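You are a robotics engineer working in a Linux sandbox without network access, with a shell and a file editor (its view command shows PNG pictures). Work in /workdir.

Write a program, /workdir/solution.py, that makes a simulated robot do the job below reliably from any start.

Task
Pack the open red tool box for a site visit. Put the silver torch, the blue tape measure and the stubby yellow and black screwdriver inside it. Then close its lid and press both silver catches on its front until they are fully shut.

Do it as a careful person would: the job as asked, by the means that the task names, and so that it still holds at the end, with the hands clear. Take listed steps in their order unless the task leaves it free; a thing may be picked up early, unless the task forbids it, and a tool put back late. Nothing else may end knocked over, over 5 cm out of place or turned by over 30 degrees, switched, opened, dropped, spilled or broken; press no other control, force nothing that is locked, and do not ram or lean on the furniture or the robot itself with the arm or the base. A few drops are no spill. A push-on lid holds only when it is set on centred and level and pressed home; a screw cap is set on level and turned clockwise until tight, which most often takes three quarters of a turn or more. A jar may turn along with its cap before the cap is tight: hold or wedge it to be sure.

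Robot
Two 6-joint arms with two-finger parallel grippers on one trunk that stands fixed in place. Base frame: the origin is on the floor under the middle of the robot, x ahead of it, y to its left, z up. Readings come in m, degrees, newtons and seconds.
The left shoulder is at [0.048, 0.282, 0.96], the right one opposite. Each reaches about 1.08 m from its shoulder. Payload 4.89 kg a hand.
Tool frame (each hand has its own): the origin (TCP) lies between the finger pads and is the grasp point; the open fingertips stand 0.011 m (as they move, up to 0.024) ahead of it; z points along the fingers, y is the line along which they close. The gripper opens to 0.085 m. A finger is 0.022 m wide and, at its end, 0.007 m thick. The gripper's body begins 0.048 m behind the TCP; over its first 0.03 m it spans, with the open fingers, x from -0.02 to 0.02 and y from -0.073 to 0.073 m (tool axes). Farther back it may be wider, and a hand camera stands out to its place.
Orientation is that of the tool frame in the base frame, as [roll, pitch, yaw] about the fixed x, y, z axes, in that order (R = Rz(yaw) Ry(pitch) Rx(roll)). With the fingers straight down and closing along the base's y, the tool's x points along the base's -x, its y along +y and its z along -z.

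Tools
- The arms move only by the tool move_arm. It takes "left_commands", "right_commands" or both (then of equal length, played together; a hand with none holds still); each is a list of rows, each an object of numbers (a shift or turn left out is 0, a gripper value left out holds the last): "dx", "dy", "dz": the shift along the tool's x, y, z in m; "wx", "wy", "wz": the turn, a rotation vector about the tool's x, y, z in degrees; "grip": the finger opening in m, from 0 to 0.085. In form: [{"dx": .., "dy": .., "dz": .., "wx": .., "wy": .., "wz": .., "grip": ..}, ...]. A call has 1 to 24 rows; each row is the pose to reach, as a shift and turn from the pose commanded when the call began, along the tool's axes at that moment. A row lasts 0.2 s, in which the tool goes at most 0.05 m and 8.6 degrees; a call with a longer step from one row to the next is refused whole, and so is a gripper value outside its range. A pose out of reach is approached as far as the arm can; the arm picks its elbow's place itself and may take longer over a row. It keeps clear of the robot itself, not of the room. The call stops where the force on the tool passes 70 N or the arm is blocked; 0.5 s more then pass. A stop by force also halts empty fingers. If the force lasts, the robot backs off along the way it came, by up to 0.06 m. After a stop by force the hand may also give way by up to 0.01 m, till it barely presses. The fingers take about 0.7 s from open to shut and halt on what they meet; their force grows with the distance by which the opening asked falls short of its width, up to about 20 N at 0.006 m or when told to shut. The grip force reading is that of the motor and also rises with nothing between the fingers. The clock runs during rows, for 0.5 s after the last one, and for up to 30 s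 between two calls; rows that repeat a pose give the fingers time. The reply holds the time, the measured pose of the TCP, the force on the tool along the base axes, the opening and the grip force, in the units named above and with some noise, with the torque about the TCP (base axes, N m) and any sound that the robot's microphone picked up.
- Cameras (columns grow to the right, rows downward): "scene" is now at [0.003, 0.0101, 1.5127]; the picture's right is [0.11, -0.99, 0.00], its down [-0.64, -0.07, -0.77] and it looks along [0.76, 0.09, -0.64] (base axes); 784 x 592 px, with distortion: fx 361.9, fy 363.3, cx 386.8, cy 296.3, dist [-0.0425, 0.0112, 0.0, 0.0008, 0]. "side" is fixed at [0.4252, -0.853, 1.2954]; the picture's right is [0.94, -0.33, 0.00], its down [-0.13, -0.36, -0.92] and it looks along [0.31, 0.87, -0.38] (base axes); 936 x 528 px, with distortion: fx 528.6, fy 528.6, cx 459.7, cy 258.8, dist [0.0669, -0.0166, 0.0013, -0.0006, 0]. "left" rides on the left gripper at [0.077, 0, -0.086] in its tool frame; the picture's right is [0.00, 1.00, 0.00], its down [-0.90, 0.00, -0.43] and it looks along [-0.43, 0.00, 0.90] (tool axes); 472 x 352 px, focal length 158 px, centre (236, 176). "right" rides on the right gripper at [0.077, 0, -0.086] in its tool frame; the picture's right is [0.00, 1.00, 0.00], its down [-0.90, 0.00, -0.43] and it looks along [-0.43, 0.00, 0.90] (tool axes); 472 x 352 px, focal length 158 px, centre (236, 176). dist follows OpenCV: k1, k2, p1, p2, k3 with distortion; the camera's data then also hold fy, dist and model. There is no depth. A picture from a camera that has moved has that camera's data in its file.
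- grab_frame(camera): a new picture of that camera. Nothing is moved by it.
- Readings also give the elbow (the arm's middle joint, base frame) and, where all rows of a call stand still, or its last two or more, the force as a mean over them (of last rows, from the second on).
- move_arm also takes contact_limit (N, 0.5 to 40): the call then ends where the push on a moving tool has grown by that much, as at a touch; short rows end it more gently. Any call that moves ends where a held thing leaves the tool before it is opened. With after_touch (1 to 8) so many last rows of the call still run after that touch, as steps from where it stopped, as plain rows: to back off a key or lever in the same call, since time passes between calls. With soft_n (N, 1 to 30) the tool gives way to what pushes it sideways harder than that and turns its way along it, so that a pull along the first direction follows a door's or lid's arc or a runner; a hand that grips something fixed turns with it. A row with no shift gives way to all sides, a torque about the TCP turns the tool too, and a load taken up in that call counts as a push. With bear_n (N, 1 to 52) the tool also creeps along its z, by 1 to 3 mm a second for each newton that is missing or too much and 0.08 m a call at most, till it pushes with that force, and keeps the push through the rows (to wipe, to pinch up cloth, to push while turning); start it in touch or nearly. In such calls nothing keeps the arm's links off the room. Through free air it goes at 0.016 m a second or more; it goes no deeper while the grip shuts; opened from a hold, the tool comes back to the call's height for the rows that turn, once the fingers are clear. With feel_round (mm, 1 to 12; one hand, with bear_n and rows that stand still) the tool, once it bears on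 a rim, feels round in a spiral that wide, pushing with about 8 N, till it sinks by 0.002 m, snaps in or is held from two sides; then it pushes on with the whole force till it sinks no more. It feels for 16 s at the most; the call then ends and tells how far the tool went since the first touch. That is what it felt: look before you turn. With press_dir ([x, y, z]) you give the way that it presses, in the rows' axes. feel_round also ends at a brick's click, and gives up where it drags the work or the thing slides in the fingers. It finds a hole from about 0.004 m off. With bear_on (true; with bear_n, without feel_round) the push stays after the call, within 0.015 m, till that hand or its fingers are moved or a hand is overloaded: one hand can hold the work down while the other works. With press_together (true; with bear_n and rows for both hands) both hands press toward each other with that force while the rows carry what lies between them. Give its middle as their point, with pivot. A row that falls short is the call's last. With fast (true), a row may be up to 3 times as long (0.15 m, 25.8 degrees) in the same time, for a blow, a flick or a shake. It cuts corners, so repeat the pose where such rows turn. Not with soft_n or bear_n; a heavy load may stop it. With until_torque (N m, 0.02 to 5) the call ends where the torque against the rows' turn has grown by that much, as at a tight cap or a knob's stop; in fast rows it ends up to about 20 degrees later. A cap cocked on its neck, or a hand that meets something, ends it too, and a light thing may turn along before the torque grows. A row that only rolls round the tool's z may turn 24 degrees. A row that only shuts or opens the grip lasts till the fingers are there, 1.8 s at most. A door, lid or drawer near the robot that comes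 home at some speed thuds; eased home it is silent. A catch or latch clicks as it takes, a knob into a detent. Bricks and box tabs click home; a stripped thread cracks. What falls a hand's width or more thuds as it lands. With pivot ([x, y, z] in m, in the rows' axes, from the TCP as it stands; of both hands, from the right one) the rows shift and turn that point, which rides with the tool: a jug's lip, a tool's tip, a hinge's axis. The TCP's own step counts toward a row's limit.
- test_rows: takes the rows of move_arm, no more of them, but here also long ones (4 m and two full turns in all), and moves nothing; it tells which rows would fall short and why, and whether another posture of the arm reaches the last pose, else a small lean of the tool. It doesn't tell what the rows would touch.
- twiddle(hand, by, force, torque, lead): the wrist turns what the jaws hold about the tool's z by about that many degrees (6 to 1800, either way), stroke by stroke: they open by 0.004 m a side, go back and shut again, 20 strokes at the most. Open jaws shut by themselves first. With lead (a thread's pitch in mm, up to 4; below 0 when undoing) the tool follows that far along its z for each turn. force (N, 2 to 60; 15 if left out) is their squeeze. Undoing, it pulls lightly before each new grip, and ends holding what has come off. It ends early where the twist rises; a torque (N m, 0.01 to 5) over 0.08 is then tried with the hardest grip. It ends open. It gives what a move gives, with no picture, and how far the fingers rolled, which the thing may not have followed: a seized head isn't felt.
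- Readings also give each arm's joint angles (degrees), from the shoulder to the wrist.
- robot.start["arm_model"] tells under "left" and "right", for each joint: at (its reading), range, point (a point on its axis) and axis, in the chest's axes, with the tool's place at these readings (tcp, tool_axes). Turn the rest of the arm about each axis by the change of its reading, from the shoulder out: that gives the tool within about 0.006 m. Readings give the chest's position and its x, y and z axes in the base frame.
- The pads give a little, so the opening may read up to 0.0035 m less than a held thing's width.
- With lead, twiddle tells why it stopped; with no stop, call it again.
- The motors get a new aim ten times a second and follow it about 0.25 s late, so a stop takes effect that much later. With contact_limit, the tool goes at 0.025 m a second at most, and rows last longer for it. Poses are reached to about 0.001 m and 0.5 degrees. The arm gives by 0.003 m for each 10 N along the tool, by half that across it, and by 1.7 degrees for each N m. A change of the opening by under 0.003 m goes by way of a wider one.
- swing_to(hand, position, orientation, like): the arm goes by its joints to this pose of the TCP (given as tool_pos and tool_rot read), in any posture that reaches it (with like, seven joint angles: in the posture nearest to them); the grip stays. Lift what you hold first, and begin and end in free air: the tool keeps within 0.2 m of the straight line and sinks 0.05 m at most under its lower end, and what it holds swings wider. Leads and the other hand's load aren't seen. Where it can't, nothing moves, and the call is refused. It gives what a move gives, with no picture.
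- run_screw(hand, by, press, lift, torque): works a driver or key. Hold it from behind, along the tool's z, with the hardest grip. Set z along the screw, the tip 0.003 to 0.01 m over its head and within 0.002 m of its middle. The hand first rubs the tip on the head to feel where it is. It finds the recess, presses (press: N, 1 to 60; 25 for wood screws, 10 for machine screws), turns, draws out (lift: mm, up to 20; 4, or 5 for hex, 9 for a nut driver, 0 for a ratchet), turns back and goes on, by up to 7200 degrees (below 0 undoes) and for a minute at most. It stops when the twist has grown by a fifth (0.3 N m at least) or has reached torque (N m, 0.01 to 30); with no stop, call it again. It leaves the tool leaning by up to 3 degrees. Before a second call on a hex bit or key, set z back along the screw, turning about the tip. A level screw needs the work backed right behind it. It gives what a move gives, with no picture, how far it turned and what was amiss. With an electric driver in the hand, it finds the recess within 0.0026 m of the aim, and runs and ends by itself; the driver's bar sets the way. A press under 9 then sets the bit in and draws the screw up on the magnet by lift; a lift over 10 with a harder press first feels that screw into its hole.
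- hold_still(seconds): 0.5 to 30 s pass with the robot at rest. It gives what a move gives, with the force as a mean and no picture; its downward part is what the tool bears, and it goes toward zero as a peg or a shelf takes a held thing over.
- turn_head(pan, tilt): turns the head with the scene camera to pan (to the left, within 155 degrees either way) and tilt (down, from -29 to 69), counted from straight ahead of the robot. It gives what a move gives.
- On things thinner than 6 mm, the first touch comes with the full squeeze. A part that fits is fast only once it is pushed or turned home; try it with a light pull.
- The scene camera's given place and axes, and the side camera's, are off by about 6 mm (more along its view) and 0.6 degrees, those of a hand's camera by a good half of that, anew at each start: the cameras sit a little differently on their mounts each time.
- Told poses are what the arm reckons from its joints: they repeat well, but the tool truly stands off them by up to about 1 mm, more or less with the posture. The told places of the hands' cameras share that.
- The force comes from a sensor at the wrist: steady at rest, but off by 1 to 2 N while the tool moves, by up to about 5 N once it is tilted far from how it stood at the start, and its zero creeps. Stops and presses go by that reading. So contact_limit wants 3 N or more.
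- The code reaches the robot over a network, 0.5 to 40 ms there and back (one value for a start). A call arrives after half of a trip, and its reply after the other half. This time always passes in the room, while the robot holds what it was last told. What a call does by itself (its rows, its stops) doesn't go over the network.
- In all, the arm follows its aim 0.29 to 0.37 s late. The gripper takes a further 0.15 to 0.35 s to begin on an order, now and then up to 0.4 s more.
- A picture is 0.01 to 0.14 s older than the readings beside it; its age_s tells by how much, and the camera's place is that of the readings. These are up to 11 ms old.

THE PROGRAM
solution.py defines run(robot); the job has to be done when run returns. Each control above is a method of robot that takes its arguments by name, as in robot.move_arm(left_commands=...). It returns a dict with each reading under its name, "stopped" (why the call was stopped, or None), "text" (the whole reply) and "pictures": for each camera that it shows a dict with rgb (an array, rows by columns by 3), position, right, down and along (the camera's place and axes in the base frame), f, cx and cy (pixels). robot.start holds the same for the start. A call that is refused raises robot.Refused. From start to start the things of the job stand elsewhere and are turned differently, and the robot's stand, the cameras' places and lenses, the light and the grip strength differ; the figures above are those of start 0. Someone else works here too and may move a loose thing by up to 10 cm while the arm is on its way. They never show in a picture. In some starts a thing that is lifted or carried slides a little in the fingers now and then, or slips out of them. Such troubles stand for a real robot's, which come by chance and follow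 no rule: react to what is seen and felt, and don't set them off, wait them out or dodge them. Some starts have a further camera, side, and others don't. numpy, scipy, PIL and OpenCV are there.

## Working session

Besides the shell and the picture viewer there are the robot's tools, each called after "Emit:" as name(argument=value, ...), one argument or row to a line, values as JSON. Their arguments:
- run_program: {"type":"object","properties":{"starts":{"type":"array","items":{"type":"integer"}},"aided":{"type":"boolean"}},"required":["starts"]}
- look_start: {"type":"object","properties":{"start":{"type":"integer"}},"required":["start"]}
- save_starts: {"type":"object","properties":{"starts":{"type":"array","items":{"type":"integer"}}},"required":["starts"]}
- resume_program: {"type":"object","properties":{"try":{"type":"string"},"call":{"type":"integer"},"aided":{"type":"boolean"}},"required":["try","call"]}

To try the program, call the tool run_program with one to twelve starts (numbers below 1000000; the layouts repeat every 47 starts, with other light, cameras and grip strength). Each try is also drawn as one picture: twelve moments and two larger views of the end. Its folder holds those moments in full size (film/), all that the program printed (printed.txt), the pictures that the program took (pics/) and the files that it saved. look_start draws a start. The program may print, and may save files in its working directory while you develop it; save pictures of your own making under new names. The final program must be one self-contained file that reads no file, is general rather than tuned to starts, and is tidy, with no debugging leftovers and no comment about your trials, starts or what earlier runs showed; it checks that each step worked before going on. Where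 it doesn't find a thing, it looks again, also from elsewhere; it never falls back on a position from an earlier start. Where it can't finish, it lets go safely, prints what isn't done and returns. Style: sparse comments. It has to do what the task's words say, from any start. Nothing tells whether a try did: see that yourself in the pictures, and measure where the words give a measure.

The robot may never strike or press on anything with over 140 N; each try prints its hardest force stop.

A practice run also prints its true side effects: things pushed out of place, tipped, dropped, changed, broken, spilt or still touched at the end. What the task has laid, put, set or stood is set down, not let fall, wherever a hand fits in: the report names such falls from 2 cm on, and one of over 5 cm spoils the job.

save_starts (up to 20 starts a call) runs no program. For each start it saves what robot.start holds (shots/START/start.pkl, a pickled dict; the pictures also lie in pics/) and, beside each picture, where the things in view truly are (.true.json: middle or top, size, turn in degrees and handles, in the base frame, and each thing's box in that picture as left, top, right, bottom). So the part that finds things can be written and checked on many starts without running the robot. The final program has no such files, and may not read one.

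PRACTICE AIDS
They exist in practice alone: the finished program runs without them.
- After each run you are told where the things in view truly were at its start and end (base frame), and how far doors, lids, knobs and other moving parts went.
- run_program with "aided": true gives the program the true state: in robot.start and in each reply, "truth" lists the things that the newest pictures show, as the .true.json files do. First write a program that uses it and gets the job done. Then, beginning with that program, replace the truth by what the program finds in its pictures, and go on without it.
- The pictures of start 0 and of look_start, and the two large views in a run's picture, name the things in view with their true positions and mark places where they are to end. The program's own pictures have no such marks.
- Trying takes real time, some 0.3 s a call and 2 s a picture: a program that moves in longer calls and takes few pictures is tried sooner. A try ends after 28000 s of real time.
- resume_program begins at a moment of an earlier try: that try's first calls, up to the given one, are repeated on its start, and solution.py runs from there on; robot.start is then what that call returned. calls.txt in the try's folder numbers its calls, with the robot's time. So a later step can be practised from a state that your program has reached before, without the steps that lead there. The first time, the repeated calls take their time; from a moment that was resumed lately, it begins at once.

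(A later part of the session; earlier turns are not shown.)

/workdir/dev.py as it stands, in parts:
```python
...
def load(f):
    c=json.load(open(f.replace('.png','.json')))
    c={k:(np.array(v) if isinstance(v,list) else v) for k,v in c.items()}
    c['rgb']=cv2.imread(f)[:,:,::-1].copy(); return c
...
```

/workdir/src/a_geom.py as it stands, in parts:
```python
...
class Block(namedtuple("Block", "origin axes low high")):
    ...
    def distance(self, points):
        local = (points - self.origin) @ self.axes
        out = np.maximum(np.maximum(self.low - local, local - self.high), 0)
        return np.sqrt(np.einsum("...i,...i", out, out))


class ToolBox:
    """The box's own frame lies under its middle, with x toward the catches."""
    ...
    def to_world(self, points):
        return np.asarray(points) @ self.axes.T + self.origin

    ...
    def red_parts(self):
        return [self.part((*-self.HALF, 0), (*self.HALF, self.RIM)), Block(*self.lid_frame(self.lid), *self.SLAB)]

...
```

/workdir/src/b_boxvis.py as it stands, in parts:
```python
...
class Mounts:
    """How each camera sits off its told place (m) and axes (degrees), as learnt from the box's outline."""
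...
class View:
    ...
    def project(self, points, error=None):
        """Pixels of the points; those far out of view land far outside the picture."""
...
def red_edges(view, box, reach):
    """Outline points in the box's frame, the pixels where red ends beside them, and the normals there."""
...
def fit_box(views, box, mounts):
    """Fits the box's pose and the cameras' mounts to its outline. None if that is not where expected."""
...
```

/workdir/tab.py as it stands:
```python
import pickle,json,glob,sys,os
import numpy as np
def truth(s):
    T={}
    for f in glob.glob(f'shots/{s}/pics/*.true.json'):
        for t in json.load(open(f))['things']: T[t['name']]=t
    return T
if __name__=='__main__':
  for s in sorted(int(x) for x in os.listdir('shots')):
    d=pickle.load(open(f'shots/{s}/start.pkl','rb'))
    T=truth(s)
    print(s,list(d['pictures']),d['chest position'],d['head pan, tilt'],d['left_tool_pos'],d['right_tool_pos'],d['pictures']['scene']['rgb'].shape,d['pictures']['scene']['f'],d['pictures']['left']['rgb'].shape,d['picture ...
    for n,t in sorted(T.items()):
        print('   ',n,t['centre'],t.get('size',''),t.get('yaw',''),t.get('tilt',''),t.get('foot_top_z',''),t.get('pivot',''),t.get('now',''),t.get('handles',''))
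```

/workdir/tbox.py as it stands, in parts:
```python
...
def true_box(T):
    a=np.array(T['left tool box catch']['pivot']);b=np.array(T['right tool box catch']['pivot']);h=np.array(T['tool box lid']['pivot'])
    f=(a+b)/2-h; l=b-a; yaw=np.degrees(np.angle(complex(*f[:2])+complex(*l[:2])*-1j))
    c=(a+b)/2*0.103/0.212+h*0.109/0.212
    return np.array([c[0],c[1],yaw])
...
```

```bash
cd /workdir && cat > tbox2.py <<'E'
from tbox import *
np.set_printoptions(precision=2,suppress=True,linewidth=200)
# regress the outline misfit on face offsets, marginalising each camera's mount error
names=['b-x','b+x','by','b-z','b+z','l-r','l+r','la','l-n','l+n','lidang']+[f'{c}_{k}' for c in ('hand','fixed') for k in ('grow','du','dv')]
def acc(items):
    H=np.eye(len(names))*1e-3; g=np.zeros(len(names)); res=[]
    for V,box,m in items:
        m0=Mounts(list(m.slot)); f=fit_box(V,box,m)
        if f is None: continue
        for v in V:
            p,seen,n=red_edges(v,f,3)
            if not len(p): continue
            P=box.to_world(p); z=np.zeros_like(m.error)
            r=((v.project(P,z)-seen)*n).sum(1)
            J=np.column_stack([(((v.project(P,z+d)-seen)*n).sum(1)-r)/1e-5 for d in np.eye(len(z))[m.slot[v.name]]*1e-5])
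            def dd(dP): return ((v.project(P+dP,z)-seen)*n).sum(1)-r
            body,lid=box.red_parts(); isl=lid.distance(P)<body.distance(P)
            cols=[]
            for part,sel in ((body,~isl),(lid,isl)):
                L=(P-part.origin)@part.axes
                def face(k,s): return dd((sel&(abs(L[:,k]-(part.high if s>0 else part.low)[k])<0.008))[:,None]*part.axes[:,k]*s*1e-3)
                cols+=[face(0,-1),face(0,1),face(1,-1)+face(1,1),face(2,-1),face(2,1)]
            cols.append(dd(isl[:,None]*np.cross(-box.axes[:,1],P-lid.origin)*np.radians(1)))
            px=[np.ones(len(r)),n[:,0],n[:,1]]; zz=[r*0]*3
            cols+=px+zz if v.name in('left','right') else zz+px
            A=np.column_stack(cols); w=(abs(((v.project(f.to_world(p))-seen)*n).sum(1))<1.2)*4.
            W=np.diag(w); T=m0.trust[m.slot[v.name],m.slot[v.name]]
            W=W-W@J@np.linalg.solve(J.T@W@J+T,J.T@W)
            H+=A.T@W@A; g+=-A.T@W@r
    x=np.linalg.solve(H,g)
    for a,b,c in zip(names,x,np.sqrt(np.diag(np.linalg.inv(H)))): print(a,round(b,2),round(c,2),end=' | ')
    print()
if __name__=='__main__':
  items=[]
  for s in range(34):
    d=pickle.load(open(f'shots/{s}/start.pkl','rb')); m=Mounts(list(d['pictures']))
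    items.append(([View(n,p,m) for n,p in d['pictures'].items()],ToolBox(true_box(truth(s))),m))
  acc(items)
E
python3 tbox2.py
```

```text
b-x -0.29 0.31 | b+x 0.74 0.29 | by 0.91 0.12 | b-z -0.62 0.35 | b+z 1.07 0.3 | l-r -1.74 0.29 | l+r 0.78 0.26 | la 0.11 0.13 | l-n 0.06 0.31 | l+n 1.75 0.32 | lidang -0.03 0.03 | hand_grow -0.55 0.03 | hand_du 0.15 0.07 | hand_dv 0.13 0.08 | fixed_grow -0.48 0.03 | fixed_du -0.12 0.31 | fixed_dv 2.33 0.32 | 
```

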